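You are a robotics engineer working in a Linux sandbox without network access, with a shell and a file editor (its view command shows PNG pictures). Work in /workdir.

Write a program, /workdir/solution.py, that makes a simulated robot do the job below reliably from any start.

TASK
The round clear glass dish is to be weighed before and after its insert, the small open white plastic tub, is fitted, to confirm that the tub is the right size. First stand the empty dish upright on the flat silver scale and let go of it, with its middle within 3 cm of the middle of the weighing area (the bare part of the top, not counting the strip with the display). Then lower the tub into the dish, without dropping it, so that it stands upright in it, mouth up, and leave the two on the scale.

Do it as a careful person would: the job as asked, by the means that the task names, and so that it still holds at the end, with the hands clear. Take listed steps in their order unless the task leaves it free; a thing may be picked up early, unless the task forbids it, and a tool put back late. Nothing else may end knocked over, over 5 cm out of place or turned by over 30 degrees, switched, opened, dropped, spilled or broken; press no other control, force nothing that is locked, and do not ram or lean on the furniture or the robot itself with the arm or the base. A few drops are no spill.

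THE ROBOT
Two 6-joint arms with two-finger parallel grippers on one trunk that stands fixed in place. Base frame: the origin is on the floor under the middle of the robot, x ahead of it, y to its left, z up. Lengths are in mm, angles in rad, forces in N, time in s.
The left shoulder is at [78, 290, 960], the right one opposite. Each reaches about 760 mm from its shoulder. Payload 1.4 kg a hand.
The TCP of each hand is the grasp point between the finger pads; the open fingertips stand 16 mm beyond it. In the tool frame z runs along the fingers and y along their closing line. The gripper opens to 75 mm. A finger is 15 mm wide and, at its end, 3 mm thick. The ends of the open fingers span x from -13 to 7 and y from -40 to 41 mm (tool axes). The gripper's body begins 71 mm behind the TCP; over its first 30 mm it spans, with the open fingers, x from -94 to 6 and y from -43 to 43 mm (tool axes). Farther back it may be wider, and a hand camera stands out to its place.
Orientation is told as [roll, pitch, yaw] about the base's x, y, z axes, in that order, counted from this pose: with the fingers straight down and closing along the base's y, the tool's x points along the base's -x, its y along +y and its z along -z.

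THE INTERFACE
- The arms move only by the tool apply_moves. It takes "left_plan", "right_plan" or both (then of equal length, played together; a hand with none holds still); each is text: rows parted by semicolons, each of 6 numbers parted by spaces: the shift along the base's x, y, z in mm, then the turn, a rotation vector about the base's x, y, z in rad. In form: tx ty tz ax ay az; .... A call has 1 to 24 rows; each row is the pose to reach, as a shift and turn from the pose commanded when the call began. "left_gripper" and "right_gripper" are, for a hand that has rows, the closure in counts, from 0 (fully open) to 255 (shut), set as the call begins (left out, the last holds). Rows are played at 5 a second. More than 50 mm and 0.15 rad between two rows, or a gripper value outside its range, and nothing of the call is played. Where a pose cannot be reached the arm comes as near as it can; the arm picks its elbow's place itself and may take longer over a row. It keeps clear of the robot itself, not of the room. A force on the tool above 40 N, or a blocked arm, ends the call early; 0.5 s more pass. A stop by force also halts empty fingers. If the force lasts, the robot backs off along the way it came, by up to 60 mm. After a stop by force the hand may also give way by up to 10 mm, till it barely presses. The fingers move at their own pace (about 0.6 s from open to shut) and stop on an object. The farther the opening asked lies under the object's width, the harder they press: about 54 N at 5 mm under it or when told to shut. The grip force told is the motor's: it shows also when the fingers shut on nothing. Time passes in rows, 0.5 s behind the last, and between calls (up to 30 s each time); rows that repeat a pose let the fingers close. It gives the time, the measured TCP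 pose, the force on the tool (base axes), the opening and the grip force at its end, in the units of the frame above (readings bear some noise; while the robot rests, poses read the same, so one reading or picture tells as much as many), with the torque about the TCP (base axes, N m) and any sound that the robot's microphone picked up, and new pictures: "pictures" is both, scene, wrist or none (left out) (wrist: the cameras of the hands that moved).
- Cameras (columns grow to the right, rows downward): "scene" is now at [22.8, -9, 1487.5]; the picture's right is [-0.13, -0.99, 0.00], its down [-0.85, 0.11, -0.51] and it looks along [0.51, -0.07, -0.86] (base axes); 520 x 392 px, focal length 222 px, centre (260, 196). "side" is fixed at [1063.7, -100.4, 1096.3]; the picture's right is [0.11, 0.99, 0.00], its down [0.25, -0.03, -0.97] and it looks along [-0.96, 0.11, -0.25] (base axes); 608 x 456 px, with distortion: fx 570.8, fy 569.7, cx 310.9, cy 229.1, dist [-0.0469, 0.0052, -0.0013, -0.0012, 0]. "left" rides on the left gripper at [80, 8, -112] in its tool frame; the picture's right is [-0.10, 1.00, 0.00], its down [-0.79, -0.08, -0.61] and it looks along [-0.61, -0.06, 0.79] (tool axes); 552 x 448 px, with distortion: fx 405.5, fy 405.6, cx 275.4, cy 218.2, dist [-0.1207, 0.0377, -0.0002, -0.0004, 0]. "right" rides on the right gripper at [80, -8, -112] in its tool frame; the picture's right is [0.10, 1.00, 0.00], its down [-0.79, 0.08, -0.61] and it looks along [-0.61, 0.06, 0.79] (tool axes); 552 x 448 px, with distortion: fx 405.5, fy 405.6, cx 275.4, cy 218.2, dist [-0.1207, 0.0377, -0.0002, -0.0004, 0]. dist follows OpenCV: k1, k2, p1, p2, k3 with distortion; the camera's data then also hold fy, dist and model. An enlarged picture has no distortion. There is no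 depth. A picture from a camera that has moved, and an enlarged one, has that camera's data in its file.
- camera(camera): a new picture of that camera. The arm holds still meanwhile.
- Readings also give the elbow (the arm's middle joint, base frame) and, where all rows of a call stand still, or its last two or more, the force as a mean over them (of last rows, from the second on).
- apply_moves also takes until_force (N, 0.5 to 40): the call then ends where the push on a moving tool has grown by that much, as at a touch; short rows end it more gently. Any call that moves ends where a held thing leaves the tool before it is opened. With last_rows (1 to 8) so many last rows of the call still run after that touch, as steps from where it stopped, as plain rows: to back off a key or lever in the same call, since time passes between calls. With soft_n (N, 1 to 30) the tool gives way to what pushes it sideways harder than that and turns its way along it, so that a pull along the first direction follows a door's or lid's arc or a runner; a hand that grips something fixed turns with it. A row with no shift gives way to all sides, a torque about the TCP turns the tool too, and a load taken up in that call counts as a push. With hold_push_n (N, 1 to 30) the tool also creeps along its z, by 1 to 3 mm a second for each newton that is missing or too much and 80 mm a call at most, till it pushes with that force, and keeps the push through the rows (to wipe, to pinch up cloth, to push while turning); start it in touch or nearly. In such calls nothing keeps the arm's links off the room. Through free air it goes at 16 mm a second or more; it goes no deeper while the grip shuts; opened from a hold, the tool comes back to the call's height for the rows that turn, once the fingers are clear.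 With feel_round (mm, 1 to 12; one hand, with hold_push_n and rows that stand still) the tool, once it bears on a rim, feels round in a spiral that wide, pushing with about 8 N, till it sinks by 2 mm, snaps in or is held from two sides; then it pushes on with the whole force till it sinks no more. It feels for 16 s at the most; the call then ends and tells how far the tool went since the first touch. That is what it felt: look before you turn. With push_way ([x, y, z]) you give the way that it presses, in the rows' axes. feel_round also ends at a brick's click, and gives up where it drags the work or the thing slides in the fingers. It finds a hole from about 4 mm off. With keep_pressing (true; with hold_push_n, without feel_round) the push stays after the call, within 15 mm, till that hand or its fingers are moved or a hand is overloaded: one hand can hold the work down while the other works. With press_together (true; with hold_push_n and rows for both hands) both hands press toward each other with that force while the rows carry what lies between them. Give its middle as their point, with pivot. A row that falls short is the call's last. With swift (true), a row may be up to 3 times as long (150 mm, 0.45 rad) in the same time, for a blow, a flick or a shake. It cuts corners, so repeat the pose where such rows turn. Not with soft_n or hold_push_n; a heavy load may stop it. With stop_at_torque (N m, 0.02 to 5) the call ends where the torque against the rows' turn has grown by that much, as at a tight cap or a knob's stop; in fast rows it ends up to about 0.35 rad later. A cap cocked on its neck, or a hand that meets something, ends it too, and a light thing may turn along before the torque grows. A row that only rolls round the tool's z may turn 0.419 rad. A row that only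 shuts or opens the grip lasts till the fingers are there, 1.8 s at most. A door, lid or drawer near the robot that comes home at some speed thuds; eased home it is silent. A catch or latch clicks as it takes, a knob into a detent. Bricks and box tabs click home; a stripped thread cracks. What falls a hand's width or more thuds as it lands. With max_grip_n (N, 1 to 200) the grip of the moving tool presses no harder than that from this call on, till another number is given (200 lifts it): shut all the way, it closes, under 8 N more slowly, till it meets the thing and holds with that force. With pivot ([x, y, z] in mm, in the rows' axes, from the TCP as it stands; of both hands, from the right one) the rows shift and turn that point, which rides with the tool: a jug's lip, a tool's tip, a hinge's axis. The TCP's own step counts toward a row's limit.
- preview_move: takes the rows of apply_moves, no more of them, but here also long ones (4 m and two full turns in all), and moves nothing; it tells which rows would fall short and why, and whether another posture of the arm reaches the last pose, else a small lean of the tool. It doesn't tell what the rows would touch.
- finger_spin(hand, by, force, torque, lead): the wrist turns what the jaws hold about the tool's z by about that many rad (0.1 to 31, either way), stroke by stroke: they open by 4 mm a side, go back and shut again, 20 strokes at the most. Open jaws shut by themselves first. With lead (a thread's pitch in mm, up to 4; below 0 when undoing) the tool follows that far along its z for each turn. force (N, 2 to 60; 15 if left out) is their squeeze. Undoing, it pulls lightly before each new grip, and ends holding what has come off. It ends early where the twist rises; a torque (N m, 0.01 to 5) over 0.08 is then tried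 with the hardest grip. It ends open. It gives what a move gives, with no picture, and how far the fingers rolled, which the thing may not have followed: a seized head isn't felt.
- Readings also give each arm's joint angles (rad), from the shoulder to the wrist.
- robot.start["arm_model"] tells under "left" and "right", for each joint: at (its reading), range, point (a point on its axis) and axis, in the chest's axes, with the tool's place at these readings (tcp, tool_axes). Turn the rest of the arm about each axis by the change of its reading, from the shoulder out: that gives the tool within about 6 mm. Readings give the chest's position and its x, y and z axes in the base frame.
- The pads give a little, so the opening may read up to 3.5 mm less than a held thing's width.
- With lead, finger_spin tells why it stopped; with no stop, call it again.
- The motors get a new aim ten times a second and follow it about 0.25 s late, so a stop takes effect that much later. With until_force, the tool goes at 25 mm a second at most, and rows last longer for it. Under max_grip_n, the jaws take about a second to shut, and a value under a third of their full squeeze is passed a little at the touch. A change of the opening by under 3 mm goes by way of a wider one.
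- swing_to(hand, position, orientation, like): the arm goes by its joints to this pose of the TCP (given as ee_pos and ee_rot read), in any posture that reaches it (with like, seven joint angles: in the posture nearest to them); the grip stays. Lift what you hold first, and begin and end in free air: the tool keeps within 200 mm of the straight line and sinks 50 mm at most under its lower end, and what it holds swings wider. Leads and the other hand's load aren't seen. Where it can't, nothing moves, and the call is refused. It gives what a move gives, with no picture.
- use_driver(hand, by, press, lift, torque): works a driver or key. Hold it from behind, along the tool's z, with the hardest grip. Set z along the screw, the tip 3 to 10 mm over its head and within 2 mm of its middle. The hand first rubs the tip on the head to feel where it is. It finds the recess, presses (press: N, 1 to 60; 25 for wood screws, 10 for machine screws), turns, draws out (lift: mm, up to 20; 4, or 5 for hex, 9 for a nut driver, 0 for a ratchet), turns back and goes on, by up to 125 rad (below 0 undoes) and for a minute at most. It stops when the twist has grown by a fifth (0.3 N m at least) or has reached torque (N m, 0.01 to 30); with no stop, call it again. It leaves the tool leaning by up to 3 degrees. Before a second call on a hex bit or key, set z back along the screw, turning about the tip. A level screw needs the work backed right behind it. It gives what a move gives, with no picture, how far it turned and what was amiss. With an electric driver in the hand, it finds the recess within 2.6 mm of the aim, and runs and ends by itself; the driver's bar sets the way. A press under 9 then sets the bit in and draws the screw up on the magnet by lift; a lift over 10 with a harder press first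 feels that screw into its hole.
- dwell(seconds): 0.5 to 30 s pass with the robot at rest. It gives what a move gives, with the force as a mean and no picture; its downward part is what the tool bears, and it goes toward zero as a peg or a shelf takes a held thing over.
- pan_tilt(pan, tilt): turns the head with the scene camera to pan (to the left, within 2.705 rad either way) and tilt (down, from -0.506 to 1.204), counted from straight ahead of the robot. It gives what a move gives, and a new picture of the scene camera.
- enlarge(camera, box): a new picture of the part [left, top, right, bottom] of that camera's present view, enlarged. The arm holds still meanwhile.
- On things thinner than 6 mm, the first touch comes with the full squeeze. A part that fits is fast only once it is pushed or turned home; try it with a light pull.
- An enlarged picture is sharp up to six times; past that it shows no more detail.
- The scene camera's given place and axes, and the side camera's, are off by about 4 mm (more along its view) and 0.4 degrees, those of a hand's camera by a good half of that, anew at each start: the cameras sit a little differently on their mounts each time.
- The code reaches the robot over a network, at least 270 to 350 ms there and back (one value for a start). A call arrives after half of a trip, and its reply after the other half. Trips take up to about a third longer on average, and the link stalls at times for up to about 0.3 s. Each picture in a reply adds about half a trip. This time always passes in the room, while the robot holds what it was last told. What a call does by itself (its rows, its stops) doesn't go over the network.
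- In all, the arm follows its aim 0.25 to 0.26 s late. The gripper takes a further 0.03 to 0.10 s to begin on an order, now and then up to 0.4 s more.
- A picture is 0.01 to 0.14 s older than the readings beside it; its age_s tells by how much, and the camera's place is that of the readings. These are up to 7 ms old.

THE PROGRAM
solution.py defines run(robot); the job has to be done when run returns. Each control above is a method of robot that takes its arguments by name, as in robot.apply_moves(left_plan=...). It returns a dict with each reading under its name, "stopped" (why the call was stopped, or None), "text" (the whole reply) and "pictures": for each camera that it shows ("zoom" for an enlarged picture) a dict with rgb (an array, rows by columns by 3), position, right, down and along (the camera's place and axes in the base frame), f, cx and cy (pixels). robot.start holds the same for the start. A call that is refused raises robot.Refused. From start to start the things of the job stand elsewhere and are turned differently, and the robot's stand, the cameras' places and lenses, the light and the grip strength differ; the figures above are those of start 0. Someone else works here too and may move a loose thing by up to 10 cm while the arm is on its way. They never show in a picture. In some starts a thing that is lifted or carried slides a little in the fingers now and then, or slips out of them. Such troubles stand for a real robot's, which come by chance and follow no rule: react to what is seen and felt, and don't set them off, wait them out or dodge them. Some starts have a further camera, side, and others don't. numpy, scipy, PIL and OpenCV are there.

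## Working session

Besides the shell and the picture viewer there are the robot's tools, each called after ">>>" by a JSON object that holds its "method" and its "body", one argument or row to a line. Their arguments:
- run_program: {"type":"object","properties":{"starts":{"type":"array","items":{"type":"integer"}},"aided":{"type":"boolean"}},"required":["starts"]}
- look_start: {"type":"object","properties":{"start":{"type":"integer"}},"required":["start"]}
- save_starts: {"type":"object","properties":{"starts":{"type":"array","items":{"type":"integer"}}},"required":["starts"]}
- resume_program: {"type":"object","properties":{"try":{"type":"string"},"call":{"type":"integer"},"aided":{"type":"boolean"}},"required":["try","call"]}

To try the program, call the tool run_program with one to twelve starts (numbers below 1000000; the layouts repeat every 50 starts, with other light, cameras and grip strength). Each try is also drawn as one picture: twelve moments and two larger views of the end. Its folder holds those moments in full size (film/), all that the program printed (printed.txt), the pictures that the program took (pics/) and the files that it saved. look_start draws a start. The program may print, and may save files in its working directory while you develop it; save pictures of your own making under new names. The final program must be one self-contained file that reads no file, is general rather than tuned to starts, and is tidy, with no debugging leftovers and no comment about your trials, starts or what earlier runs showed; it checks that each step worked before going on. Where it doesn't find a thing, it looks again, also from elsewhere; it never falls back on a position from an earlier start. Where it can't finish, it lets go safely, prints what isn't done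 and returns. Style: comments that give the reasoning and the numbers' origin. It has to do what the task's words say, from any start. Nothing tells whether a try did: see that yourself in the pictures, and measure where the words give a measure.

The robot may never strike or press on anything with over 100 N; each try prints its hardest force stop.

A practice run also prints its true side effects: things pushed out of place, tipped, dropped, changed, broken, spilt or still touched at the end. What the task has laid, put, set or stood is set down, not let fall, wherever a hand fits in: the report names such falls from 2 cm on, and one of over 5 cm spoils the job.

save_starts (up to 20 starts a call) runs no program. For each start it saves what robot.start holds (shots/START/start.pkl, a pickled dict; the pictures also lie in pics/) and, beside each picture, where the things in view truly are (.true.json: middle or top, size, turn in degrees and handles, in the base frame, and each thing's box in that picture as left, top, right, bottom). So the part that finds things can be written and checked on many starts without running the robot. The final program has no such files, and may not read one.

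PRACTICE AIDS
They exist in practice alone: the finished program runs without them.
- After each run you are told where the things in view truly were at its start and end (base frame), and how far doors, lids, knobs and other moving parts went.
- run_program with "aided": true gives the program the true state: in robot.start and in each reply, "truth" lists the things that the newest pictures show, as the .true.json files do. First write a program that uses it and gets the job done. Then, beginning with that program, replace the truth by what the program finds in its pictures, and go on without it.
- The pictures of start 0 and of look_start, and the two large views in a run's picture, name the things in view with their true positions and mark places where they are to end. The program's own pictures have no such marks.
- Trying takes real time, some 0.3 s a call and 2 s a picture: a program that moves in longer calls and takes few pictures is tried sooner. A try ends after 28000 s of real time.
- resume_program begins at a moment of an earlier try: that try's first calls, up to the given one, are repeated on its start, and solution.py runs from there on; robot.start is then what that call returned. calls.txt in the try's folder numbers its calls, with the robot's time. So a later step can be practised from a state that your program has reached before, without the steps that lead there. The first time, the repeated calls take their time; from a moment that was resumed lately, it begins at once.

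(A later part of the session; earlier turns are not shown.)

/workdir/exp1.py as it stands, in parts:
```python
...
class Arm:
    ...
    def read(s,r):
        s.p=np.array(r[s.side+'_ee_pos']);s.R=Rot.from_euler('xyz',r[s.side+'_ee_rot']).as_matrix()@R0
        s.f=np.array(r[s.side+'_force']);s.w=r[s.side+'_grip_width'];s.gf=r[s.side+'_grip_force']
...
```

View /workdir/v/moved.png

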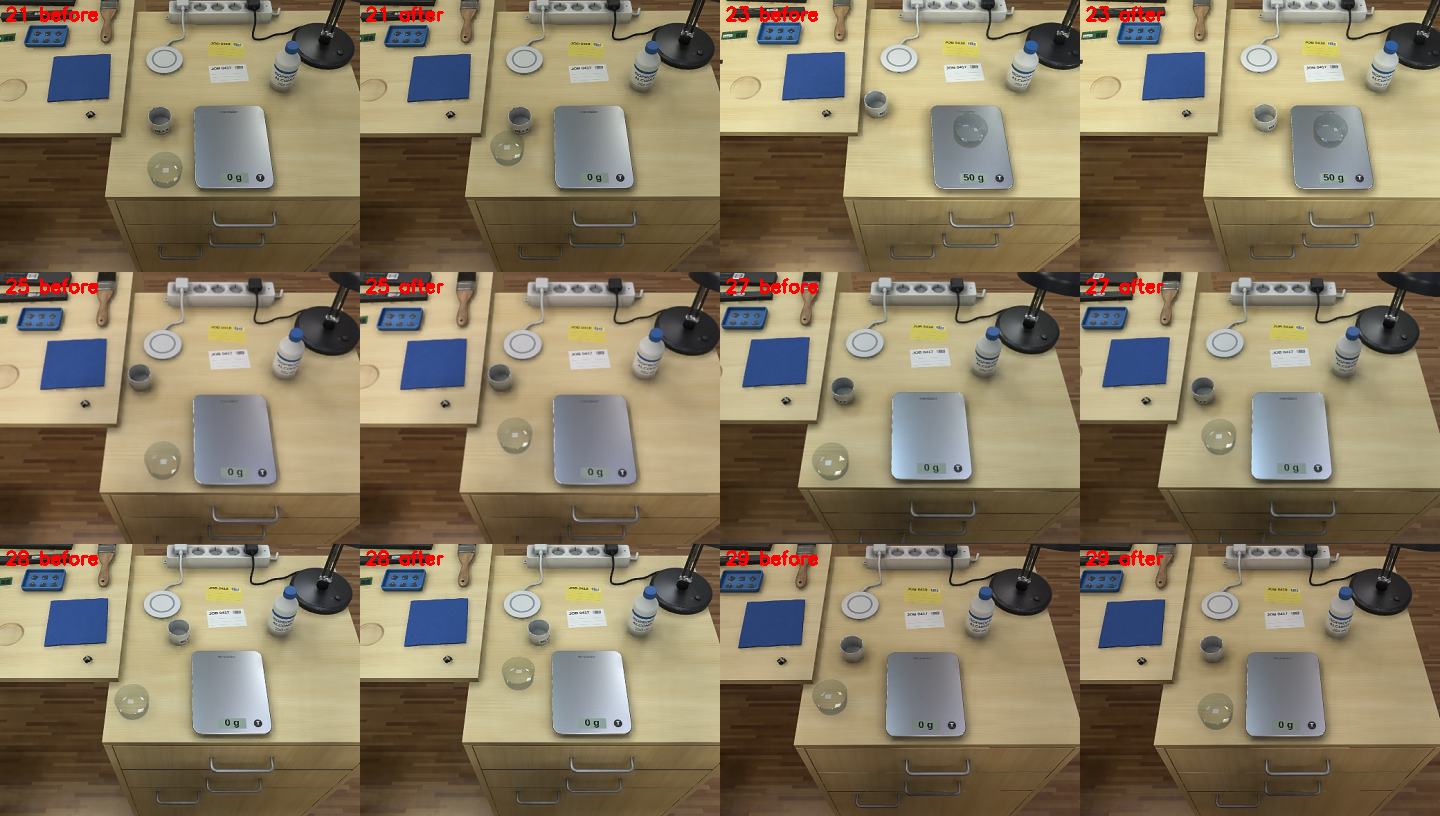

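>>> {"method": "run_program", "body": {
  "starts": [32,33,34,35,36,37,38,39,40,41,42,43],
  "aided": false
}}

```text
start 32: the program ran to its end; ended at 158 s after 95 calls; force stops 0; side effects: none; picture: runs/013_start32/film.png
truly, at the start (base frame, mm): rinsing dish middle [337.0, 112.0, 771.0], turned 175.0 degrees; parts scale pan top [438.0, -110.0, 769.0], turned -90.0 degrees; red lidded tub middle [482.0, 70.0, 771.0], turned -83.0 degrees; parts scale tare button middle [334.0, -165.0, 771.0], slid to -0.0 (shut 0.0, open 2.0); wad of old tape middle [500.0, 220.0, 775.0]; parts scale middle [420.0, -110.0, 760.0], turned -90.0 degrees; blue microfibre cloth middle [620.0, 262.0, 773.0], its own corners [[540.0, 332.0, 773.0], [550.0, 182.0, 773.0], [699.0, 193.0, 773.0], [690.0, 343.0, 773.0]], 100% lying open; wad of old tape middle [519.0, 489.0, 775.0]; bottle cap middle [610.0, -250.0, 881.0], turned -90.0 degrees; isopropyl alcohol bottle middle [610.0, -250.0, 818.0], turned -90.0 degrees; upper cabinet drawer middle [484.0, -141.0, 631.0], slid to 0.0 (shut 0.0, open 360.0)
truly, at the end (base frame, mm): rinsing dish middle [442.0, -110.0, 789.0], turned 146.0 degrees; parts scale pan top [438.0, -110.0, 769.0], turned -90.0 degrees; red lidded tub middle [442.0, -107.0, 793.0], turned -101.0 degrees; parts scale tare button middle [334.0, -165.0, 771.0], slid to -0.0 (shut 0.0, open 2.0); wad of old tape middle [500.0, 220.0, 775.0]; parts scale middle [420.0, -110.0, 760.0], turned -90.0 degrees; wad of old tape middle [519.0, 489.0, 775.0]; bottle cap middle [610.0, -250.0, 881.0], turned -90.0 degrees; isopropyl alcohol bottle middle [610.0, -250.0, 818.0], turned -90.0 degrees; blue microfibre cloth middle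 [620.0, 262.0, 773.0], its own corners [[540.0, 332.0, 773.0], [550.0, 182.0, 773.0], [699.0, 193.0, 773.0], [690.0, 343.0, 773.0]], 100% lying open
truly, parts that move: parts scale tare button slides from 0 (shut) to 2 (open) mm: -0 at the start, -0 to -0 on the way, -0 at the end; upper cabinet drawer slides from 0 (shut) to 360 (open) mm: 0 at the start, 0 to 0 on the way, 0 at the end; lower cabinet drawer slides from 0 (shut) to 360 (open) mm: 0 at the start, 0 to 0 on the way, 0 at the end
The dish stands on the scale with the tub upright in it.

start 33: the program ran to its end; ended at 138 s after 86 calls; force stops 0; side effects: none; picture: runs/013_start33/film.png
truly, at the start (base frame, mm): rinsing dish middle [415.0, 20.0, 771.0], turned 75.0 degrees; parts scale pan top [438.0, -160.0, 769.0], turned -90.0 degrees; red lidded tub middle [520.0, 68.0, 771.0], turned -85.0 degrees; parts scale tare button middle [334.0, -215.0, 771.0], slid to -0.0 (shut 0.0, open 2.0); parts scale middle [420.0, -160.0, 760.0], turned -90.0 degrees; wad of old tape middle [500.0, 170.0, 775.0]; bottle cap middle [610.0, -300.0, 881.0], turned -90.0 degrees; blue microfibre cloth middle [620.0, 212.0, 773.0], its own corners [[540.0, 282.0, 773.0], [550.0, 132.0, 773.0], [699.0, 143.0, 773.0], [690.0, 293.0, 773.0]], 100% lying open; isopropyl alcohol bottle middle [610.0, -300.0, 818.0], turned -90.0 degrees; upper cabinet drawer middle [484.0, -191.0, 631.0], slid to 0.0 (shut 0.0, open 360.0); white job ticket middle [650.0, -170.0, 752.0], its own corners [[617.0, -122.0, 752.0], [624.0, -222.0, 752.0], [683.0, -218.0, 752.0], [677.0, -118.0, 752.0]], 100% lying open; wad of old tape middle [519.0, 439.0, 775.0]; wireless charging pad middle [695.0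, 0.0, 756.0], turned -90.0 degrees
truly, at the end (base frame, mm): rinsing dish middle [440.0, -160.0, 789.0], turned 58.0 degrees; parts scale pan top [438.0, -160.0, 769.0], turned -90.0 degrees; red lidded tub middle [438.0, -157.0, 793.0], turned -107.0 degrees; parts scale tare button middle [334.0, -215.0, 771.0], slid to -0.0 (shut 0.0, open 2.0); parts scale middle [420.0, -160.0, 760.0], turned -90.0 degrees; wad of old tape middle [519.0, 439.0, 775.0]; wad of old tape middle [500.0, 170.0, 775.0]; bottle cap middle [610.0, -300.0, 881.0], turned -90.0 degrees; isopropyl alcohol bottle middle [610.0, -300.0, 818.0], turned -90.0 degrees; blue microfibre cloth middle [620.0, 212.0, 773.0], its own corners [[540.0, 282.0, 773.0], [550.0, 132.0, 773.0], [699.0, 143.0, 773.0], [690.0, 293.0, 773.0]], 100% lying open
truly, parts that move: parts scale tare button slides from 0 (shut) to 2 (open) mm: -0 at the start, -0 to -0 on the way, -0 at the end; upper cabinet drawer slides from 0 (shut) to 360 (open) mm: 0 at the start, 0 to 0 on the way, 0 at the end; lower cabinet drawer slides from 0 (shut) to 360 (open) mm: 0 at the start, 0 to 0 on the way, 0 at the end; desk lamp switch slides from 0 (shut) to 2 (open) mm: -0 at the start, -0 to -0 on the way, -0 at the end
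The dish stands on the scale with the tub upright in it.

start 34: the program ran to its end; ended at 152 s after 95 calls; force stops 0; side effects: none; picture: runs/013_start34/film.png
truly, at the start (base frame, mm): rinsing dish middle [373.0, -21.0, 771.0], turned 6.0 degrees; parts scale pan top [438.0, -160.0, 769.0], turned -90.0 degrees; red lidded tub middle [493.0, -25.0, 771.0], turned 81.0 degrees; parts scale tare button middle [334.0, -215.0, 771.0], slid to -0.0 (shut 0.0, open 2.0); parts scale middle [420.0, -160.0, 760.0], turned -90.0 degrees; wad of old tape middle [500.0, 170.0, 775.0]; bottle cap middle [610.0, -300.0, 881.0], turned -90.0 degrees; isopropyl alcohol bottle middle [610.0, -300.0, 818.0], turned -90.0 degrees; upper cabinet drawer middle [484.0, -191.0, 631.0], slid to 0.0 (shut 0.0, open 360.0); white job ticket middle [650.0, -170.0, 752.0], its own corners [[617.0, -122.0, 752.0], [624.0, -222.0, 752.0], [683.0, -218.0, 752.0], [677.0, -118.0, 752.0]], 100% lying open; blue microfibre cloth middle [620.0, 212.0, 773.0], its own corners [[540.0, 282.0, 773.0], [550.0, 132.0, 773.0], [699.0, 143.0, 773.0], [690.0, 293.0, 773.0]], 100% lying open
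truly, at the end (base frame, mm): rinsing dish middle [439.0, -161.0, 789.0], turned -12.0 degrees; parts scale pan top [438.0, -160.0, 769.0], turned -90.0 degrees; red lidded tub middle [437.0, -158.0, 793.0], turned 70.0 degrees; parts scale tare button middle [334.0, -215.0, 771.0], slid to -0.0 (shut 0.0, open 2.0); parts scale middle [420.0, -160.0, 760.0], turned -90.0 degrees; wad of old tape middle [500.0, 170.0, 775.0]; bottle cap middle [610.0, -300.0, 881.0], turned -90.0 degrees; isopropyl alcohol bottle middle [610.0, -300.0, 818.0], turned -90.0 degrees; blue microfibre cloth middle [620.0, 212.0, 773.0], its own corners [[540.0, 282.0, 773.0], [550.0, 132.0, 773.0], [699.0, 143.0, 773.0], [690.0, 293.0, 773.0]], 100% lying open
truly, parts that move: parts scale tare button slides from 0 (shut) to 2 (open) mm: -0 at the start, -0 to -0 on the way, -0 at the end; upper cabinet drawer slides from 0 (shut) to 360 (open) mm: 0 at the start, 0 to 0 on the way, 0 at the end; lower cabinet drawer slides from 0 (shut) to 360 (open) mm: 0 at the start, 0 to 0 on the way, 0 at the end; desk lamp switch slides from 0 (shut) to 2 (open) mm: -0 at the start, -0 to -0 on the way, -0 at the end
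The dish stands on the scale with the tub upright in it.

start 35: the program ran to its end; ended at 146 s after 90 calls; force stops 0; side effects: none; picture: runs/013_start35/film.png
truly, at the start (base frame, mm): rinsing dish middle [404.0, 168.0, 771.0], turned 81.0 degrees; parts scale pan top [438.0, -60.0, 769.0], turned -90.0 degrees; red lidded tub middle [583.0, 93.0, 771.0], turned 99.0 degrees; parts scale tare button middle [334.0, -115.0, 771.0], slid to -0.0 (shut 0.0, open 2.0); parts scale middle [420.0, -60.0, 760.0], turned -90.0 degrees; wad of old tape middle [500.0, 270.0, 775.0]; bottle cap middle [610.0, -200.0, 881.0], turned -90.0 degrees; upper cabinet drawer middle [484.0, -91.0, 631.0], slid to 0.0 (shut 0.0, open 360.0); isopropyl alcohol bottle middle [610.0, -200.0, 818.0], turned -90.0 degrees; blue microfibre cloth middle [620.0, 312.0, 773.0], its own corners [[540.0, 382.0, 773.0], [550.0, 232.0, 773.0], [699.0, 243.0, 773.0], [690.0, 393.0, 773.0]], 100% lying open; white job ticket middle [650.0, -70.0, 752.0], its own corners [[617.0, -22.0, 752.0], [624.0, -122.0, 752.0], [684.0, -118.0, 752.0], [677.0, -18.0, 752.0]], 100% lying open
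truly, at the end (base frame, mm): rinsing dish middle [434.0, -65.0, 789.0], turned 66.0 degrees; parts scale pan top [438.0, -60.0, 769.0], turned -90.0 degrees; red lidded tub middle [435.0, -61.0, 793.0], turned 84.0 degrees; parts scale tare button middle [334.0, -115.0, 771.0], slid to -0.0 (shut 0.0, open 2.0); wad of old tape middle [500.0, 270.0, 775.0]; bottle cap middle [610.0, -200.0, 881.0], turned -90.0 degrees; parts scale middle [420.0, -60.0, 760.0], turned -90.0 degrees; isopropyl alcohol bottle middle [610.0, -200.0, 818.0], turned -90.0 degrees
truly, parts that move: parts scale tare button slides from 0 (shut) to 2 (open) mm: -0 at the start, -0 to -0 on the way, -0 at the end; upper cabinet drawer slides from 0 (shut) to 360 (open) mm: 0 at the start, 0 to 0 on the way, 0 at the end; lower cabinet drawer slides from 0 (shut) to 360 (open) mm: 0 at the start, 0 to 0 on the way, 0 at the end; desk lamp switch slides from 0 (shut) to 2 (open) mm: -0 at the start, -0 to -0 on the way, -0 at the end
The dish stands on the scale with the tub upright in it.

start 36: the program ran to its end; ended at 141 s after 88 calls; force stops 0; side effects: none; picture: runs/013_start36/film.png
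truly, at the start (base frame, mm): rinsing dish middle [441.0, 25.0, 771.0], turned -76.0 degrees; parts scale pan top [488.0, -160.0, 769.0], turned -90.0 degrees; red lidded tub middle [555.0, 55.0, 771.0], turned -44.0 degrees; parts scale tare button middle [384.0, -215.0, 771.0], slid to -0.0 (shut 0.0, open 2.0); wad of old tape middle [550.0, 170.0, 775.0]; parts scale middle [470.0, -160.0, 760.0], turned -90.0 degrees; blue microfibre cloth middle [670.0, 212.0, 773.0], its own corners [[590.0, 282.0, 773.0], [600.0, 132.0, 773.0], [749.0, 143.0, 773.0], [740.0, 293.0, 773.0]], 100% lying open; wad of old tape middle [569.0, 439.0, 775.0]
truly, at the end (base frame, mm): rinsing dish middle [492.0, -159.0, 789.0], turned -95.0 degrees; parts scale pan top [488.0, -160.0, 769.0], turned -90.0 degrees; red lidded tub middle [491.0, -156.0, 793.0], turned -63.0 degrees; parts scale tare button middle [384.0, -215.0, 771.0], slid to -0.0 (shut 0.0, open 2.0); parts scale middle [470.0, -160.0, 760.0], turned -90.0 degrees; wad of old tape middle [569.0, 439.0, 775.0]; wad of old tape middle [550.0, 170.0, 775.0]; bottle cap middle [660.0, -300.0, 881.0], turned -90.0 degrees
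truly, parts that move: parts scale tare button slides from 0 (shut) to 2 (open) mm: -0 at the start, -0 to -0 on the way, -0 at the end; upper cabinet drawer slides from 0 (shut) to 360 (open) mm: 0 at the start, 0 to 0 on the way, 0 at the end; lower cabinet drawer slides from 0 (shut) to 360 (open) mm: 0 at the start, 0 to 0 on the way, 0 at the end
The dish stands on the scale with the tub upright in it.

start 37: the program ran to its end; ended at 151 s after 93 calls; force stops 0; side effects: none; picture: runs/013_start37/film.png
truly, at the start (base frame, mm): rinsing dish middle [408.0, 59.0, 771.0], turned 143.0 degrees; parts scale pan top [438.0, -110.0, 769.0], turned -90.0 degrees; red lidded tub middle [582.0, 82.0, 771.0], turned 136.0 degrees; parts scale tare button middle [334.0, -165.0, 771.0], slid to -0.0 (shut 0.0, open 2.0); parts scale middle [420.0, -110.0, 760.0], turned -90.0 degrees; wad of old tape middle [500.0, 220.0, 775.0]; bottle cap middle [610.0, -250.0, 881.0], turned -90.0 degrees; isopropyl alcohol bottle middle [610.0, -250.0, 818.0], turned -90.0 degrees; upper cabinet drawer middle [484.0, -141.0, 631.0], slid to 0.0 (shut 0.0, open 360.0); blue microfibre cloth middle [620.0, 262.0, 773.0], its own corners [[540.0, 332.0, 773.0], [550.0, 182.0, 773.0], [699.0, 193.0, 773.0], [690.0, 343.0, 773.0]], 100% lying open; white job ticket middle [650.0, -120.0, 752.0], its own corners [[617.0, -72.0, 752.0], [624.0, -172.0, 752.0], [684.0, -168.0, 752.0], [677.0, -68.0, 752.0]], 100% lying open; wad of old tape middle [519.0, 489.0, 775.0]
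truly, at the end (base frame, mm): rinsing dish middle [440.0, -111.0, 789.0], turned 123.0 degrees; parts scale pan top [438.0, -110.0, 769.0], turned -90.0 degrees; red lidded tub middle [442.0, -108.0, 793.0], turned 108.0 degrees; parts scale tare button middle [334.0, -165.0, 771.0], slid to -0.0 (shut 0.0, open 2.0); wad of old tape middle [500.0, 220.0, 775.0]; parts scale middle [420.0, -110.0, 760.0], turned -90.0 degrees; bottle cap middle [610.0, -250.0, 881.0], turned -90.0 degrees; wad of old tape middle [519.0, 489.0, 775.0]; isopropyl alcohol bottle middle [610.0, -250.0, 818.0], turned -90.0 degrees; blue microfibre cloth middle [620.0, 262.0, 773.0], its own corners [[540.0, 332.0, 773.0], [550.0, 182.0, 773.0], [699.0, 193.0, 773.0], [690.0, 343.0, 773.0]], 100% lying open
truly, parts that move: parts scale tare button slides from 0 (shut) to 2 (open) mm: -0 at the start, -0 to -0 on the way, -0 at the end; upper cabinet drawer slides from 0 (shut) to 360 (open) mm: 0 at the start, 0 to 0 on the way, 0 at the end; lower cabinet drawer slides from 0 (shut) to 360 (open) mm: 0 at the start, 0 to 0 on the way, 0 at the end; desk lamp switch slides from 0 (shut) to 2 (open) mm: -0 at the start, -0 to -0 on the way, -0 at the end
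The dish stands on the scale with the tub upright in it.

start 38: the program ran to its end; ended at 149 s after 91 calls; force stops 0; side effects: none; picture: runs/013_start38/film.png
truly, at the start (base frame, mm): rinsing dish middle [385.0, 107.0, 771.0], turned 77.0 degrees; parts scale pan top [438.0, -110.0, 769.0], turned -90.0 degrees; red lidded tub middle [586.0, -9.0, 771.0], turned -3.0 degrees; parts scale tare button middle [334.0, -165.0, 771.0], slid to -0.0 (shut 0.0, open 2.0); parts scale middle [420.0, -110.0, 760.0], turned -90.0 degrees; wad of old tape middle [519.0, 489.0, 775.0]; bottle cap middle [610.0, -250.0, 881.0], turned -90.0 degrees; wad of old tape middle [500.0, 220.0, 775.0]; upper cabinet drawer middle [484.0, -141.0, 631.0], slid to 0.0 (shut 0.0, open 360.0); isopropyl alcohol bottle middle [610.0, -250.0, 818.0], turned -90.0 degrees
truly, at the end (base frame, mm): rinsing dish middle [437.0, -110.0, 789.0], turned 52.0 degrees; parts scale pan top [438.0, -110.0, 769.0], turned -90.0 degrees; red lidded tub middle [440.0, -108.0, 793.0], turned -18.0 degrees; parts scale tare button middle [334.0, -165.0, 771.0], slid to -0.0 (shut 0.0, open 2.0); wad of old tape middle [500.0, 220.0, 775.0]; parts scale middle [420.0, -110.0, 760.0], turned -90.0 degrees; bottle cap middle [610.0, -250.0, 881.0], turned -90.0 degrees; wad of old tape middle [519.0, 489.0, 775.0]; isopropyl alcohol bottle middle [610.0, -250.0, 818.0], turned -90.0 degrees; blue microfibre cloth middle [620.0, 262.0, 773.0], its own corners [[540.0, 332.0, 773.0], [550.0, 182.0, 773.0], [699.0, 193.0, 773.0], [690.0, 343.0, 773.0]], 100% lying open
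truly, parts that move: parts scale tare button slides from 0 (shut) to 2 (open) mm: -0 at the start, -0 to -0 on the way, -0 at the end; upper cabinet drawer slides from 0 (shut) to 360 (open) mm: 0 at the start, 0 to 0 on the way, 0 at the end; lower cabinet drawer slides from 0 (shut) to 360 (open) mm: 0 at the start, 0 to 0 on the way, 0 at the end
The dish stands on the scale with the tub upright in it.

start 39: the program ran to its end; ended at 168 s after 105 calls; force stops 0; side effects: none; picture: runs/013_start39/film.png
truly, at the start (base frame, mm): rinsing dish middle [436.0, 17.0, 771.0], turned -68.0 degrees; parts scale pan top [488.0, -160.0, 769.0], turned -90.0 degrees; red lidded tub middle [624.0, 30.0, 771.0], turned 170.0 degrees; parts scale tare button middle [384.0, -215.0, 771.0], slid to -0.0 (shut 0.0, open 2.0); parts scale middle [470.0, -160.0, 760.0], turned -90.0 degrees; wad of old tape middle [550.0, 170.0, 775.0]; bottle cap middle [660.0, -300.0, 881.0], turned -90.0 degrees; upper cabinet drawer middle [534.0, -191.0, 631.0], slid to 0.0 (shut 0.0, open 360.0); isopropyl alcohol bottle middle [660.0, -300.0, 818.0], turned -90.0 degrees
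truly, at the end (base frame, mm): rinsing dish middle [491.0, -161.0, 789.0], turned -81.0 degrees; parts scale pan top [488.0, -160.0, 769.0], turned -90.0 degrees; red lidded tub middle [494.0, -163.0, 793.0], turned 148.0 degrees; parts scale tare button middle [384.0, -215.0, 771.0], slid to -0.0 (shut 0.0, open 2.0); parts scale middle [470.0, -160.0, 760.0], turned -90.0 degrees; wad of old tape middle [550.0, 170.0, 775.0]; bottle cap middle [660.0, -300.0, 881.0], turned -90.0 degrees; wad of old tape middle [569.0, 439.0, 775.0]; isopropyl alcohol bottle middle [660.0, -300.0, 818.0], turned -90.0 degrees
truly, parts that move: parts scale tare button slides from 0 (shut) to 2 (open) mm: -0 at the start, -0 to -0 on the way, -0 at the end; upper cabinet drawer slides from 0 (shut) to 360 (open) mm: 0 at the start, 0 to 0 on the way, 0 at the end; lower cabinet drawer slides from 0 (shut) to 360 (open) mm: 0 at the start, 0 to 0 on the way, 0 at the end
Trouble: the dish isn't where it was.
The dish stands on the scale with the tub upright in it.

start 40: the program ran to its end; ended at 164 s after 104 calls; force stops 0; side effects: none; picture: runs/013_start40/film.png
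truly, at the start (base frame, mm): rinsing dish middle [338.0, 45.0, 771.0], turned 65.0 degrees; parts scale pan top [438.0, -110.0, 769.0], turned -90.0 degrees; red lidded tub middle [468.0, 46.0, 771.0], turned -43.0 degrees; parts scale tare button middle [334.0, -165.0, 771.0], slid to -0.0 (shut 0.0, open 2.0); parts scale middle [420.0, -110.0, 760.0], turned -90.0 degrees; wad of old tape middle [500.0, 220.0, 775.0]; bottle cap middle [610.0, -250.0, 881.0], turned -90.0 degrees; isopropyl alcohol bottle middle [610.0, -250.0, 818.0], turned -90.0 degrees; upper cabinet drawer middle [484.0, -141.0, 631.0], slid to 0.0 (shut 0.0, open 360.0); blue microfibre cloth middle [620.0, 262.0, 773.0], its own corners [[540.0, 332.0, 773.0], [550.0, 182.0, 773.0], [699.0, 193.0, 773.0], [690.0, 343.0, 773.0]], 100% lying open; white job ticket middle [650.0, -120.0, 752.0], its own corners [[617.0, -72.0, 752.0], [624.0, -172.0, 752.0], [684.0, -168.0, 752.0], [677.0, -68.0, 752.0]], 100% lying open
truly, at the end (base frame, mm): rinsing dish middle [438.0, -116.0, 789.0], turned 42.0 degrees; parts scale pan top [438.0, -110.0, 769.0], turned -90.0 degrees; red lidded tub middle [435.0, -114.0, 793.0], turned -51.0 degrees; parts scale tare button middle [334.0, -165.0, 771.0], slid to -0.0 (shut 0.0, open 2.0); wad of old tape middle [500.0, 220.0, 775.0]; parts scale middle [420.0, -110.0, 760.0], turned -90.0 degrees; wad of old tape middle [519.0, 489.0, 775.0]; bottle cap middle [610.0, -250.0, 881.0], turned -90.0 degrees; isopropyl alcohol bottle middle [610.0, -250.0, 818.0], turned -90.0 degrees; blue microfibre cloth middle [620.0, 262.0, 773.0], its own corners [[540.0, 332.0, 773.0], [550.0, 182.0, 773.0], [699.0, 193.0, 773.0], [690.0, 343.0, 773.0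]], 100% lying open
truly, parts that move: parts scale tare button slides from 0 (shut) to 2 (open) mm: -0 at the start, -0 to -0 on the way, -0 at the end; upper cabinet drawer slides from 0 (shut) to 360 (open) mm: 0 at the start, 0 to 0 on the way, 0 at the end; lower cabinet drawer slides from 0 (shut) to 360 (open) mm: 0 at the start, 0 to 0 on the way, 0 at the end; desk lamp switch slides from 0 (shut) to 2 (open) mm: -0 at the start, -0 to -0 on the way, -0 at the end
Trouble: the dish isn't where it was.
The dish stands on the scale with the tub upright in it.

start 41: the program ran to its end; ended at 154 s after 93 calls; force stops 0; side effects: none; picture: runs/013_start41/film.png
truly, at the start (base frame, mm): rinsing dish middle [524.0, 66.0, 771.0], turned 141.0 degrees; parts scale pan top [488.0, -110.0, 769.0], turned -90.0 degrees; red lidded tub middle [641.0, 29.0, 771.0], turned -26.0 degrees; parts scale tare button middle [384.0, -165.0, 771.0], slid to -0.0 (shut 0.0, open 2.0); parts scale middle [470.0, -110.0, 760.0], turned -90.0 degrees; wad of old tape middle [550.0, 220.0, 775.0]; bottle cap middle [660.0, -250.0, 881.0], turned -90.0 degrees; isopropyl alcohol bottle middle [660.0, -250.0, 818.0], turned -90.0 degrees; upper cabinet drawer middle [534.0, -141.0, 631.0], slid to 0.0 (shut 0.0, open 360.0); blue microfibre cloth middle [670.0, 262.0, 773.0], its own corners [[590.0, 332.0, 773.0], [600.0, 182.0, 773.0], [749.0, 193.0, 773.0], [740.0, 343.0, 773.0]], 100% lying open; white job ticket middle [700.0, -120.0, 752.0], its own corners [[667.0, -72.0, 752.0], [674.0, -172.0, 752.0], [734.0, -168.0, 752.0], [727.0, -68.0, 752.0]], 100% lying open
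truly, at the end (base frame, mm): rinsing dish middle [496.0, -110.0, 789.0], turned 127.0 degrees; parts scale pan top [488.0, -110.0, 769.0], turned -90.0 degrees; red lidded tub middle [499.0, -109.0, 793.0], turned -42.0 degrees; parts scale tare button middle [384.0, -165.0, 771.0], slid to -0.0 (shut 0.0, open 2.0); parts scale middle [470.0, -110.0, 760.0], turned -90.0 degrees; wad of old tape middle [550.0, 220.0, 775.0]; bottle cap middle [660.0, -250.0, 881.0], turned -90.0 degrees
truly, parts that move: parts scale tare button slides from 0 (shut) to 2 (open) mm: -0 at the start, -0 to -0 on the way, -0 at the end; upper cabinet drawer slides from 0 (shut) to 360 (open) mm: 0 at the start, 0 to 0 on the way, 0 at the end; lower cabinet drawer slides from 0 (shut) to 360 (open) mm: 0 at the start, 0 to 0 on the way, 0 at the end
The dish stands on the scale with the tub upright in it.

start 42: the program ran to its end; ended at 150 s after 89 calls; force stops 0; side effects: none; picture: runs/013_start42/film.png
truly, at the start (base frame, mm): rinsing dish middle [401.0, 63.0, 771.0], turned -164.0 degrees; parts scale pan top [488.0, -160.0, 769.0], turned -90.0 degrees; red lidded tub middle [535.0, 55.0, 771.0], turned -103.0 degrees; parts scale tare button middle [384.0, -215.0, 771.0], slid to -0.0 (shut 0.0, open 2.0); parts scale middle [470.0, -160.0, 760.0], turned -90.0 degrees; wad of old tape middle [550.0, 170.0, 775.0]; bottle cap middle [660.0, -300.0, 881.0], turned -90.0 degrees; upper cabinet drawer middle [534.0, -191.0, 631.0], slid to 0.0 (shut 0.0, open 360.0); isopropyl alcohol bottle middle [660.0, -300.0, 818.0], turned -90.0 degrees
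truly, at the end (base frame, mm): rinsing dish middle [492.0, -160.0, 789.0], turned 171.0 degrees; parts scale pan top [488.0, -160.0, 769.0], turned -90.0 degrees; red lidded tub middle [491.0, -157.0, 793.0], turned -125.0 degrees; parts scale tare button middle [384.0, -215.0, 771.0], slid to -0.0 (shut 0.0, open 2.0); parts scale middle [470.0, -160.0, 760.0], turned -90.0 degrees; wad of old tape middle [569.0, 439.0, 775.0]; wad of old tape middle [550.0, 170.0, 775.0]; bottle cap middle [660.0, -300.0, 881.0], turned -90.0 degrees
truly, parts that move: parts scale tare button slides from 0 (shut) to 2 (open) mm: -0 at the start, -0 to -0 on the way, -0 at the end; upper cabinet drawer slides from 0 (shut) to 360 (open) mm: 0 at the start, 0 to 0 on the way, 0 at the end; lower cabinet drawer slides from 0 (shut) to 360 (open) mm: 0 at the start, 0 to 0 on the way, 0 at the end
The dish stands on the scale with the tub upright in it.

start 43: the program ran to its end; ended at 141 s after 88 calls; force stops 0; side effects: none; picture: runs/013_start43/film.png
truly, at the start (base frame, mm): rinsing dish middle [361.0, 73.0, 771.0], turned -42.0 degrees; parts scale pan top [438.0, -110.0, 769.0], turned -90.0 degrees; red lidded tub middle [485.0, 100.0, 771.0], turned 8.0 degrees; parts scale tare button middle [334.0, -165.0, 771.0], slid to -0.0 (shut 0.0, open 2.0); parts scale middle [420.0, -110.0, 760.0], turned -90.0 degrees; wad of old tape middle [500.0, 220.0, 775.0]; blue microfibre cloth middle [620.0, 262.0, 773.0], its own corners [[540.0, 332.0, 773.0], [550.0, 182.0, 773.0], [699.0, 193.0, 773.0], [690.0, 343.0, 773.0]], 100% lying open; bottle cap middle [610.0, -250.0, 881.0], turned -90.0 degrees; upper cabinet drawer middle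 [484.0, -141.0, 631.0], slid to 0.0 (shut 0.0, open 360.0); isopropyl alcohol bottle middle [610.0, -250.0, 818.0], turned -90.0 degrees
truly, at the end (base frame, mm): rinsing dish middle [440.0, -113.0, 789.0], turned -60.0 degrees; parts scale pan top [438.0, -110.0, 769.0], turned -90.0 degrees; red lidded tub middle [443.0, -112.0, 793.0], turned -10.0 degrees; parts scale tare button middle [334.0, -165.0, 771.0], slid to -0.0 (shut 0.0, open 2.0); wad of old tape middle [500.0, 220.0, 775.0]; parts scale middle [420.0, -110.0, 760.0], turned -90.0 degrees; bottle cap middle [610.0, -250.0, 881.0], turned -90.0 degrees; wad of old tape middle [519.0, 489.0, 775.0]; isopropyl alcohol bottle middle [610.0, -250.0, 818.0], turned -90.0 degrees; blue microfibre cloth middle [620.0, 262.0, 773.0], its own corners [[540.0, 332.0, 773.0], [550.0, 182.0, 773.0], [699.0, 193.0, 773.0], [690.0, 343.0, 773.0]], 100% lying open
truly, parts that move: parts scale tare button slides from 0 (shut) to 2 (open) mm: -0 at the start, -0 to -0 on the way, -0 at the end; upper cabinet drawer slides from 0 (shut) to 360 (open) mm: 0 at the start, 0 to 0 on the way, 0 at the end; lower cabinet drawer slides from 0 (shut) to 360 (open) mm: 0 at the start, 0 to 0 on the way, 0 at the end; desk lamp switch slides from 0 (shut) to 2 (open) mm: -0 at the start, -0 to -0 on the way, -0 at the end
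The dish stands on the scale with the tub upright in it.
```

>>> {"method": "run_program", "body": {
  "starts": [44,45,46,47,48,49],
  "aided": false
}}

```text
start 44: the program ran to its end; ended at 171 s after 104 calls; force stops 0; side effects: none; picture: runs/014_start44/film.png
truly, at the start (base frame, mm): rinsing dish middle [355.0, 119.0, 771.0], turned 22.0 degrees; parts scale pan top [438.0, -110.0, 769.0], turned -90.0 degrees; red lidded tub middle [467.0, 41.0, 771.0], turned 24.0 degrees; parts scale tare button middle [334.0, -165.0, 771.0], slid to -0.0 (shut 0.0, open 2.0); parts scale middle [420.0, -110.0, 760.0], turned -90.0 degrees; wad of old tape middle [500.0, 220.0, 775.0]; bottle cap middle [610.0, -250.0, 881.0], turned -90.0 degrees; isopropyl alcohol bottle middle [610.0, -250.0, 818.0], turned -90.0 degrees; upper cabinet drawer middle [484.0, -141.0, 631.0], slid to 0.0 (shut 0.0, open 360.0); white job ticket middle [650.0, -120.0, 752.0], its own corners [[617.0, -72.0, 752.0], [624.0, -172.0, 752.0], [684.0, -168.0, 752.0], [677.0, -68.0, 752.0]], 100% lying open; blue microfibre cloth middle [620.0, 263.0, 773.0], its own corners [[540.0, 332.0, 773.0], [550.0, 183.0, 773.0], [699.0, 193.0, 773.0], [690.0, 343.0, 773.0]], 100% lying open
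truly, at the end (base frame, mm): rinsing dish middle [439.0, -113.0, 789.0], turned -4.0 degrees; parts scale pan top [438.0, -110.0, 769.0], turned -90.0 degrees; red lidded tub middle [437.0, -110.0, 793.0], turned 2.0 degrees; parts scale tare button middle [334.0, -165.0, 771.0], slid to -0.0 (shut 0.0, open 2.0); wad of old tape middle [500.0, 220.0, 775.0]; parts scale middle [420.0, -110.0, 760.0], turned -90.0 degrees; bottle cap middle [610.0, -250.0, 881.0], turned -90.0 degrees; wad of old tape middle [519.0, 489.0, 775.0]; isopropyl alcohol bottle middle [610.0, -250.0, 818.0], turned -90.0 degrees; blue microfibre cloth middle [620.0, 263.0, 773.0], its own corners [[540.0, 332.0, 773.0], [550.0, 183.0, 773.0], [699.0, 193.0, 773.0], [690.0, 343.0, 773.0]], 100% lying open
truly, parts that move: parts scale tare button slides from 0 (shut) to 2 (open) mm: -0 at the start, -0 to -0 on the way, -0 at the end; upper cabinet drawer slides from 0 (shut) to 360 (open) mm: 0 at the start, 0 to 0 on the way, 0 at the end; lower cabinet drawer slides from 0 (shut) to 360 (open) mm: 0 at the start, 0 to 0 on the way, 0 at the end
Trouble: the tub isn't where it was.
The dish stands on the scale with the tub upright in it.

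start 45: the program ran to its end; ended at 181 s after 110 calls; force stops 0; side effects: none; picture: runs/014_start45/film.png
truly, at the start (base frame, mm): rinsing dish middle [422.0, 113.0, 771.0], turned 108.0 degrees; parts scale pan top [488.0, -110.0, 769.0], turned -90.0 degrees; red lidded tub middle [628.0, 43.0, 771.0], turned 18.0 degrees; parts scale tare button middle [384.0, -165.0, 771.0], slid to -0.0 (shut 0.0, open 2.0); parts scale middle [470.0, -110.0, 760.0], turned -90.0 degrees; wad of old tape middle [550.0, 220.0, 775.0]; bottle cap middle [660.0, -250.0, 881.0], turned -90.0 degrees; isopropyl alcohol bottle middle [660.0, -250.0, 818.0], turned -90.0 degrees; upper cabinet drawer middle [534.0, -141.0, 631.0], slid to 0.0 (shut 0.0, open 360.0)
truly, at the end (base frame, mm): rinsing dish middle [488.0, -112.0, 789.0], turned 87.0 degrees; parts scale pan top [488.0, -110.0, 769.0], turned -90.0 degrees; red lidded tub middle [490.0, -109.0, 793.0], turned 1.0 degrees; parts scale tare button middle [384.0, -165.0, 771.0], slid to -0.0 (shut 0.0, open 2.0); parts scale middle [470.0, -110.0, 760.0], turned -90.0 degrees; wad of old tape middle [550.0, 220.0, 775.0]; bottle cap middle [660.0, -250.0, 881.0], turned -90.0 degrees
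truly, parts that move: parts scale tare button slides from 0 (shut) to 2 (open) mm: -0 at the start, -0 to -0 on the way, -0 at the end; upper cabinet drawer slides from 0 (shut) to 360 (open) mm: 0 at the start, 0 to 0 on the way, 0 at the end; lower cabinet drawer slides from 0 (shut) to 360 (open) mm: 0 at the start, 0 to 0 on the way, 0 at the end
Trouble: the tub isn't where it was.
The dish stands on the scale with the tub upright in it.

start 46: the program ran to its end; ended at 150 s after 91 calls; force stops 0; side effects: none; picture: runs/014_start46/film.png
truly, at the start (base frame, mm): rinsing dish middle [382.0, 58.0, 771.0], turned 2.0 degrees; parts scale pan top [438.0, -110.0, 769.0], turned -90.0 degrees; red lidded tub middle [585.0, 97.0, 771.0], turned 43.0 degrees; parts scale tare button middle [334.0, -165.0, 771.0], slid to -0.0 (shut 0.0, open 2.0); parts scale middle [420.0, -110.0, 760.0], turned -90.0 degrees; wad of old tape middle [500.0, 220.0, 775.0]; bottle cap middle [610.0, -250.0, 881.0], turned -90.0 degrees; isopropyl alcohol bottle middle [610.0, -250.0, 818.0], turned -90.0 degrees; upper cabinet drawer middle [484.0, -141.0, 631.0], slid to 0.0 (shut 0.0, open 360.0); white job ticket middle [650.0, -120.0, 752.0], its own corners [[617.0, -72.0, 752.0], [624.0, -172.0, 752.0], [684.0, -168.0, 752.0], [677.0, -68.0, 752.0]], 100% lying open; blue microfibre cloth middle [620.0, 262.0, 773.0], its own corners [[540.0, 332.0, 773.0], [550.0, 182.0, 773.0], [699.0, 193.0, 773.0], [690.0, 343.0, 773.0]], 100% lying open
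truly, at the end (base frame, mm): rinsing dish middle [438.0, -111.0, 789.0], turned -7.0 degrees; parts scale pan top [438.0, -110.0, 769.0], turned -90.0 degrees; red lidded tub middle [440.0, -108.0, 793.0], turned 28.0 degrees; parts scale tare button middle [334.0, -165.0, 771.0], slid to -0.0 (shut 0.0, open 2.0); wad of old tape middle [500.0, 220.0, 775.0]; parts scale middle [420.0, -110.0, 760.0], turned -90.0 degrees; bottle cap middle [610.0, -250.0, 881.0], turned -90.0 degrees; wad of old tape middle [519.0, 489.0, 775.0]; isopropyl alcohol bottle middle [610.0, -250.0, 818.0], turned -90.0 degrees; blue microfibre cloth middle [620.0, 262.0, 773.0], its own corners [[540.0, 332.0, 773.0], [550.0, 182.0, 773.0], [699.0, 193.0, 773.0], [690.0, 343.0, 773.0]], 100% lying open
truly, parts that move: parts scale tare button slides from 0 (shut) to 2 (open) mm: -0 at the start, -0 to -0 on the way, -0 at the end; upper cabinet drawer slides from 0 (shut) to 360 (open) mm: 0 at the start, 0 to 0 on the way, 0 at the end; lower cabinet drawer slides from 0 (shut) to 360 (open) mm: 0 at the start, 0 to 0 on the way, 0 at the end
The dish stands on the scale with the tub upright in it.

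start 47: the program ran to its end; ended at 177 s after 110 calls; force stops 0; side effects: none; picture: runs/014_start47/film.png
truly, at the start (base frame, mm): rinsing dish middle [497.0, 64.0, 771.0], turned 172.0 degrees; parts scale pan top [488.0, -110.0, 769.0], turned -90.0 degrees; red lidded tub middle [624.0, 57.0, 771.0], turned -26.0 degrees; parts scale tare button middle [384.0, -165.0, 771.0], slid to -0.0 (shut 0.0, open 2.0); wad of old tape middle [550.0, 220.0, 775.0]; parts scale middle [470.0, -110.0, 760.0], turned -90.0 degrees; blue microfibre cloth middle [670.0, 262.0, 773.0], its own corners [[590.0, 332.0, 773.0], [600.0, 182.0, 773.0], [749.0, 193.0, 773.0], [740.0, 343.0, 773.0]], 100% lying open
truly, at the end (base frame, mm): rinsing dish middle [492.0, -114.0, 789.0], turned 141.0 degrees; parts scale pan top [488.0, -110.0, 769.0], turned -90.0 degrees; red lidded tub middle [493.0, -113.0, 793.0], turned -49.0 degrees; parts scale tare button middle [384.0, -165.0, 771.0], slid to -0.0 (shut 0.0, open 2.0); parts scale middle [470.0, -110.0, 760.0], turned -90.0 degrees; wad of old tape middle [550.0, 220.0, 775.0]; wad of old tape middle [569.0, 489.0, 775.0]; bottle cap middle [660.0, -250.0, 881.0], turned -90.0 degrees
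truly, parts that move: parts scale tare button slides from 0 (shut) to 2 (open) mm: -0 at the start, -0 to -0 on the way, -0 at the end; upper cabinet drawer slides from 0 (shut) to 360 (open) mm: 0 at the start, 0 to 0 on the way, 0 at the end; lower cabinet drawer slides from 0 (shut) to 360 (open) mm: 0 at the start, 0 to 0 on the way, 0 at the end; desk lamp switch slides from 0 (shut) to 2 (open) mm: -0 at the start, -0 to -0 on the way, -0 at the end
Trouble: the dish isn't where it was.
The dish stands on the scale with the tub upright in it.

start 48: the program ran to its end; ended at 160 s after 102 calls; force stops 0; side effects: none; picture: runs/014_start48/film.png
truly, at the start (base frame, mm): rinsing dish middle [415.0, 84.0, 771.0], turned 9.0 degrees; parts scale pan top [488.0, -110.0, 769.0], turned -90.0 degrees; red lidded tub middle [510.0, 18.0, 771.0], turned -91.0 degrees; parts scale tare button middle [384.0, -165.0, 771.0], slid to -0.0 (shut 0.0, open 2.0); parts scale middle [470.0, -110.0, 760.0], turned -90.0 degrees; wad of old tape middle [550.0, 220.0, 775.0]; bottle cap middle [660.0, -250.0, 881.0], turned -90.0 degrees; upper cabinet drawer middle [534.0, -141.0, 631.0], slid to 0.0 (shut 0.0, open 360.0); blue microfibre cloth middle [670.0, 262.0, 773.0], its own corners [[590.0, 332.0, 773.0], [600.0, 182.0, 773.0], [749.0, 193.0, 773.0], [740.0, 343.0, 773.0]], 100% lying open
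truly, at the end (base frame, mm): rinsing dish middle [490.0, -110.0, 789.0], turned -17.0 degrees; parts scale pan top [488.0, -110.0, 769.0], turned -90.0 degrees; red lidded tub middle [491.0, -108.0, 793.0], turned -108.0 degrees; parts scale tare button middle [384.0, -165.0, 771.0], slid to -0.0 (shut 0.0, open 2.0); wad of old tape middle [550.0, 220.0, 775.0]; parts scale middle [470.0, -110.0, 760.0], turned -90.0 degrees; bottle cap middle [660.0, -250.0, 881.0], turned -90.0 degrees
truly, parts that move: parts scale tare button slides from 0 (shut) to 2 (open) mm: -0 at the start, -0 to -0 on the way, -0 at the end; upper cabinet drawer slides from 0 (shut) to 360 (open) mm: 0 at the start, 0 to 0 on the way, 0 at the end; lower cabinet drawer slides from 0 (shut) to 360 (open) mm: 0 at the start, 0 to 0 on the way, 0 at the end
Trouble: the tub isn't where it was.
The dish stands on the scale with the tub upright in it.

start 49: the program ran to its end; ended at 123 s after 82 calls; force stops 0; side effects: none; picture: runs/014_start49/film.png
truly, at the start (base frame, mm): rinsing dish middle [399.0, 0.0, 771.0], turned 75.0 degrees; parts scale pan top [438.0, -160.0, 769.0], turned -90.0 degrees; red lidded tub middle [502.0, -21.0, 771.0], turned -50.0 degrees; parts scale tare button middle [334.0, -215.0, 771.0], slid to -0.0 (shut 0.0, open 2.0); parts scale middle [420.0, -160.0, 760.0], turned -90.0 degrees; bottle cap middle [610.0, -300.0, 881.0], turned -90.0 degrees; wad of old tape middle [519.0, 439.0, 775.0]; isopropyl alcohol bottle middle [610.0, -300.0, 818.0], turned -90.0 degrees; upper cabinet drawer middle [484.0, -191.0, 631.0], slid to 0.0 (shut 0.0, open 360.0); white job ticket middle [650.0, -170.0, 752.0],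 its own corners [[617.0, -122.0, 752.0], [624.0, -222.0, 752.0], [683.0, -218.0, 752.0], [677.0, -118.0, 752.0]], 100% lying open; wad of old tape middle [500.0, 170.0, 775.0]; desk lamp middle [651.0, -400.0, 979.0], turned -110.0 degrees; loose letter t keycap middle [665.0, 465.0, 771.0], turned -78.0 degrees
truly, at the end (base frame, mm): rinsing dish middle [442.0, -163.0, 789.0], turned 59.0 degrees; parts scale pan top [438.0, -160.0, 769.0], turned -90.0 degrees; red lidded tub middle [439.0, -160.0, 793.0], turned -62.0 degrees; parts scale tare button middle [334.0, -215.0, 771.0], slid to -0.0 (shut 0.0, open 2.0); parts scale middle [420.0, -160.0, 760.0], turned -90.0 degrees; wad of old tape middle [519.0, 439.0, 775.0]; wad of old tape middle [500.0, 170.0, 775.0]; bottle cap middle [610.0, -300.0, 881.0], turned -90.0 degrees; isopropyl alcohol bottle middle [610.0, -300.0, 818.0], turned -90.0 degrees; blue microfibre cloth middle [620.0, 212.0, 773.0], its own corners [[540.0, 282.0, 773.0], [550.0, 132.0, 773.0], [699.0, 143.0, 773.0], [690.0, 293.0, 773.0]], 100% lying open
truly, parts that move: parts scale tare button slides from 0 (shut) to 2 (open) mm: -0 at the start, -0 to -0 on the way, -0 at the end; upper cabinet drawer slides from 0 (shut) to 360 (open) mm: 0 at the start, 0 to 0 on the way, 0 at the end; lower cabinet drawer slides from 0 (shut) to 360 (open) mm: 0 at the start, 0 to 0 on the way, 0 at the end
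The dish stands on the scale with the tub upright in it.
```

```bash
cd /workdir && cmp main.py solution.py && echo same && python3 - <<'EOF'
import cv2,numpy as np,glob,re,os
dirs=sorted(glob.glob('runs/01[234]_start*'),key=lambda d:int(d.split('start')[1]))
end=[];mid=[]
def num(f): return int(os.path.basename(f)[:3])
mv=[]
for d in dirs:
    s=int(d.split('start')[1])
    scenes=[num(f) for f in sorted(glob.glob(d+'/pics/*_scene.png'))][1:]
    def tile(k):
        im=cv2.imread(f'{d}/pics/{k+2:03d}_zoom.png');h,w=im.shape[:2]
        im=im[:,w//2-int(h*0.4):w//2+int(h*0.4)];im=cv2.resize(im,(150,188),interpolation=cv2.INTER_AREA)
        cv2.putText(im,str(s),(2,14),0,0.5,(0,0,255),2);return im
    end.append(tile(scenes[-1]));mid.append(tile(scenes[-2]))
    txt=open(d+'/printed.txt').read()
    if s>31 and 'Trouble' in txt:
        i=0 if "dish isn't" in txt else 1
        for k,n in ((scenes[i],'before'),(scenes[i+1],'after')):
            im=cv2.resize(cv2.imread(f'{d}/pics/{k+1:03d}_zoom.png'),(360,272),interpolation=cv2.INTER_AREA)
            cv2.putText(im,f'{s} {n}',(5,20),0,0.6,(0,0,255),2);mv.append(im)
rows=[]
for i in (0,10,20): rows+=[np.hstack(mid[i:i+10]),np.hstack(end[i:i+10])]
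cv2.imwrite('v/ends.png',np.vstack(rows))
print(len(mv));cv2.imwrite('v/moved2.png',np.vstack([np.hstack(mv[i:i+4]) for i in (0,4,8)]))
EOF
cat runs/01[234]_start*/printed.txt | sort | uniq -c
```

```text
same
12
     30 The dish stands on the scale with the tub upright in it.
      8 Trouble: the dish isn't where it was.
      4 Trouble: the tub isn't where it was.
```

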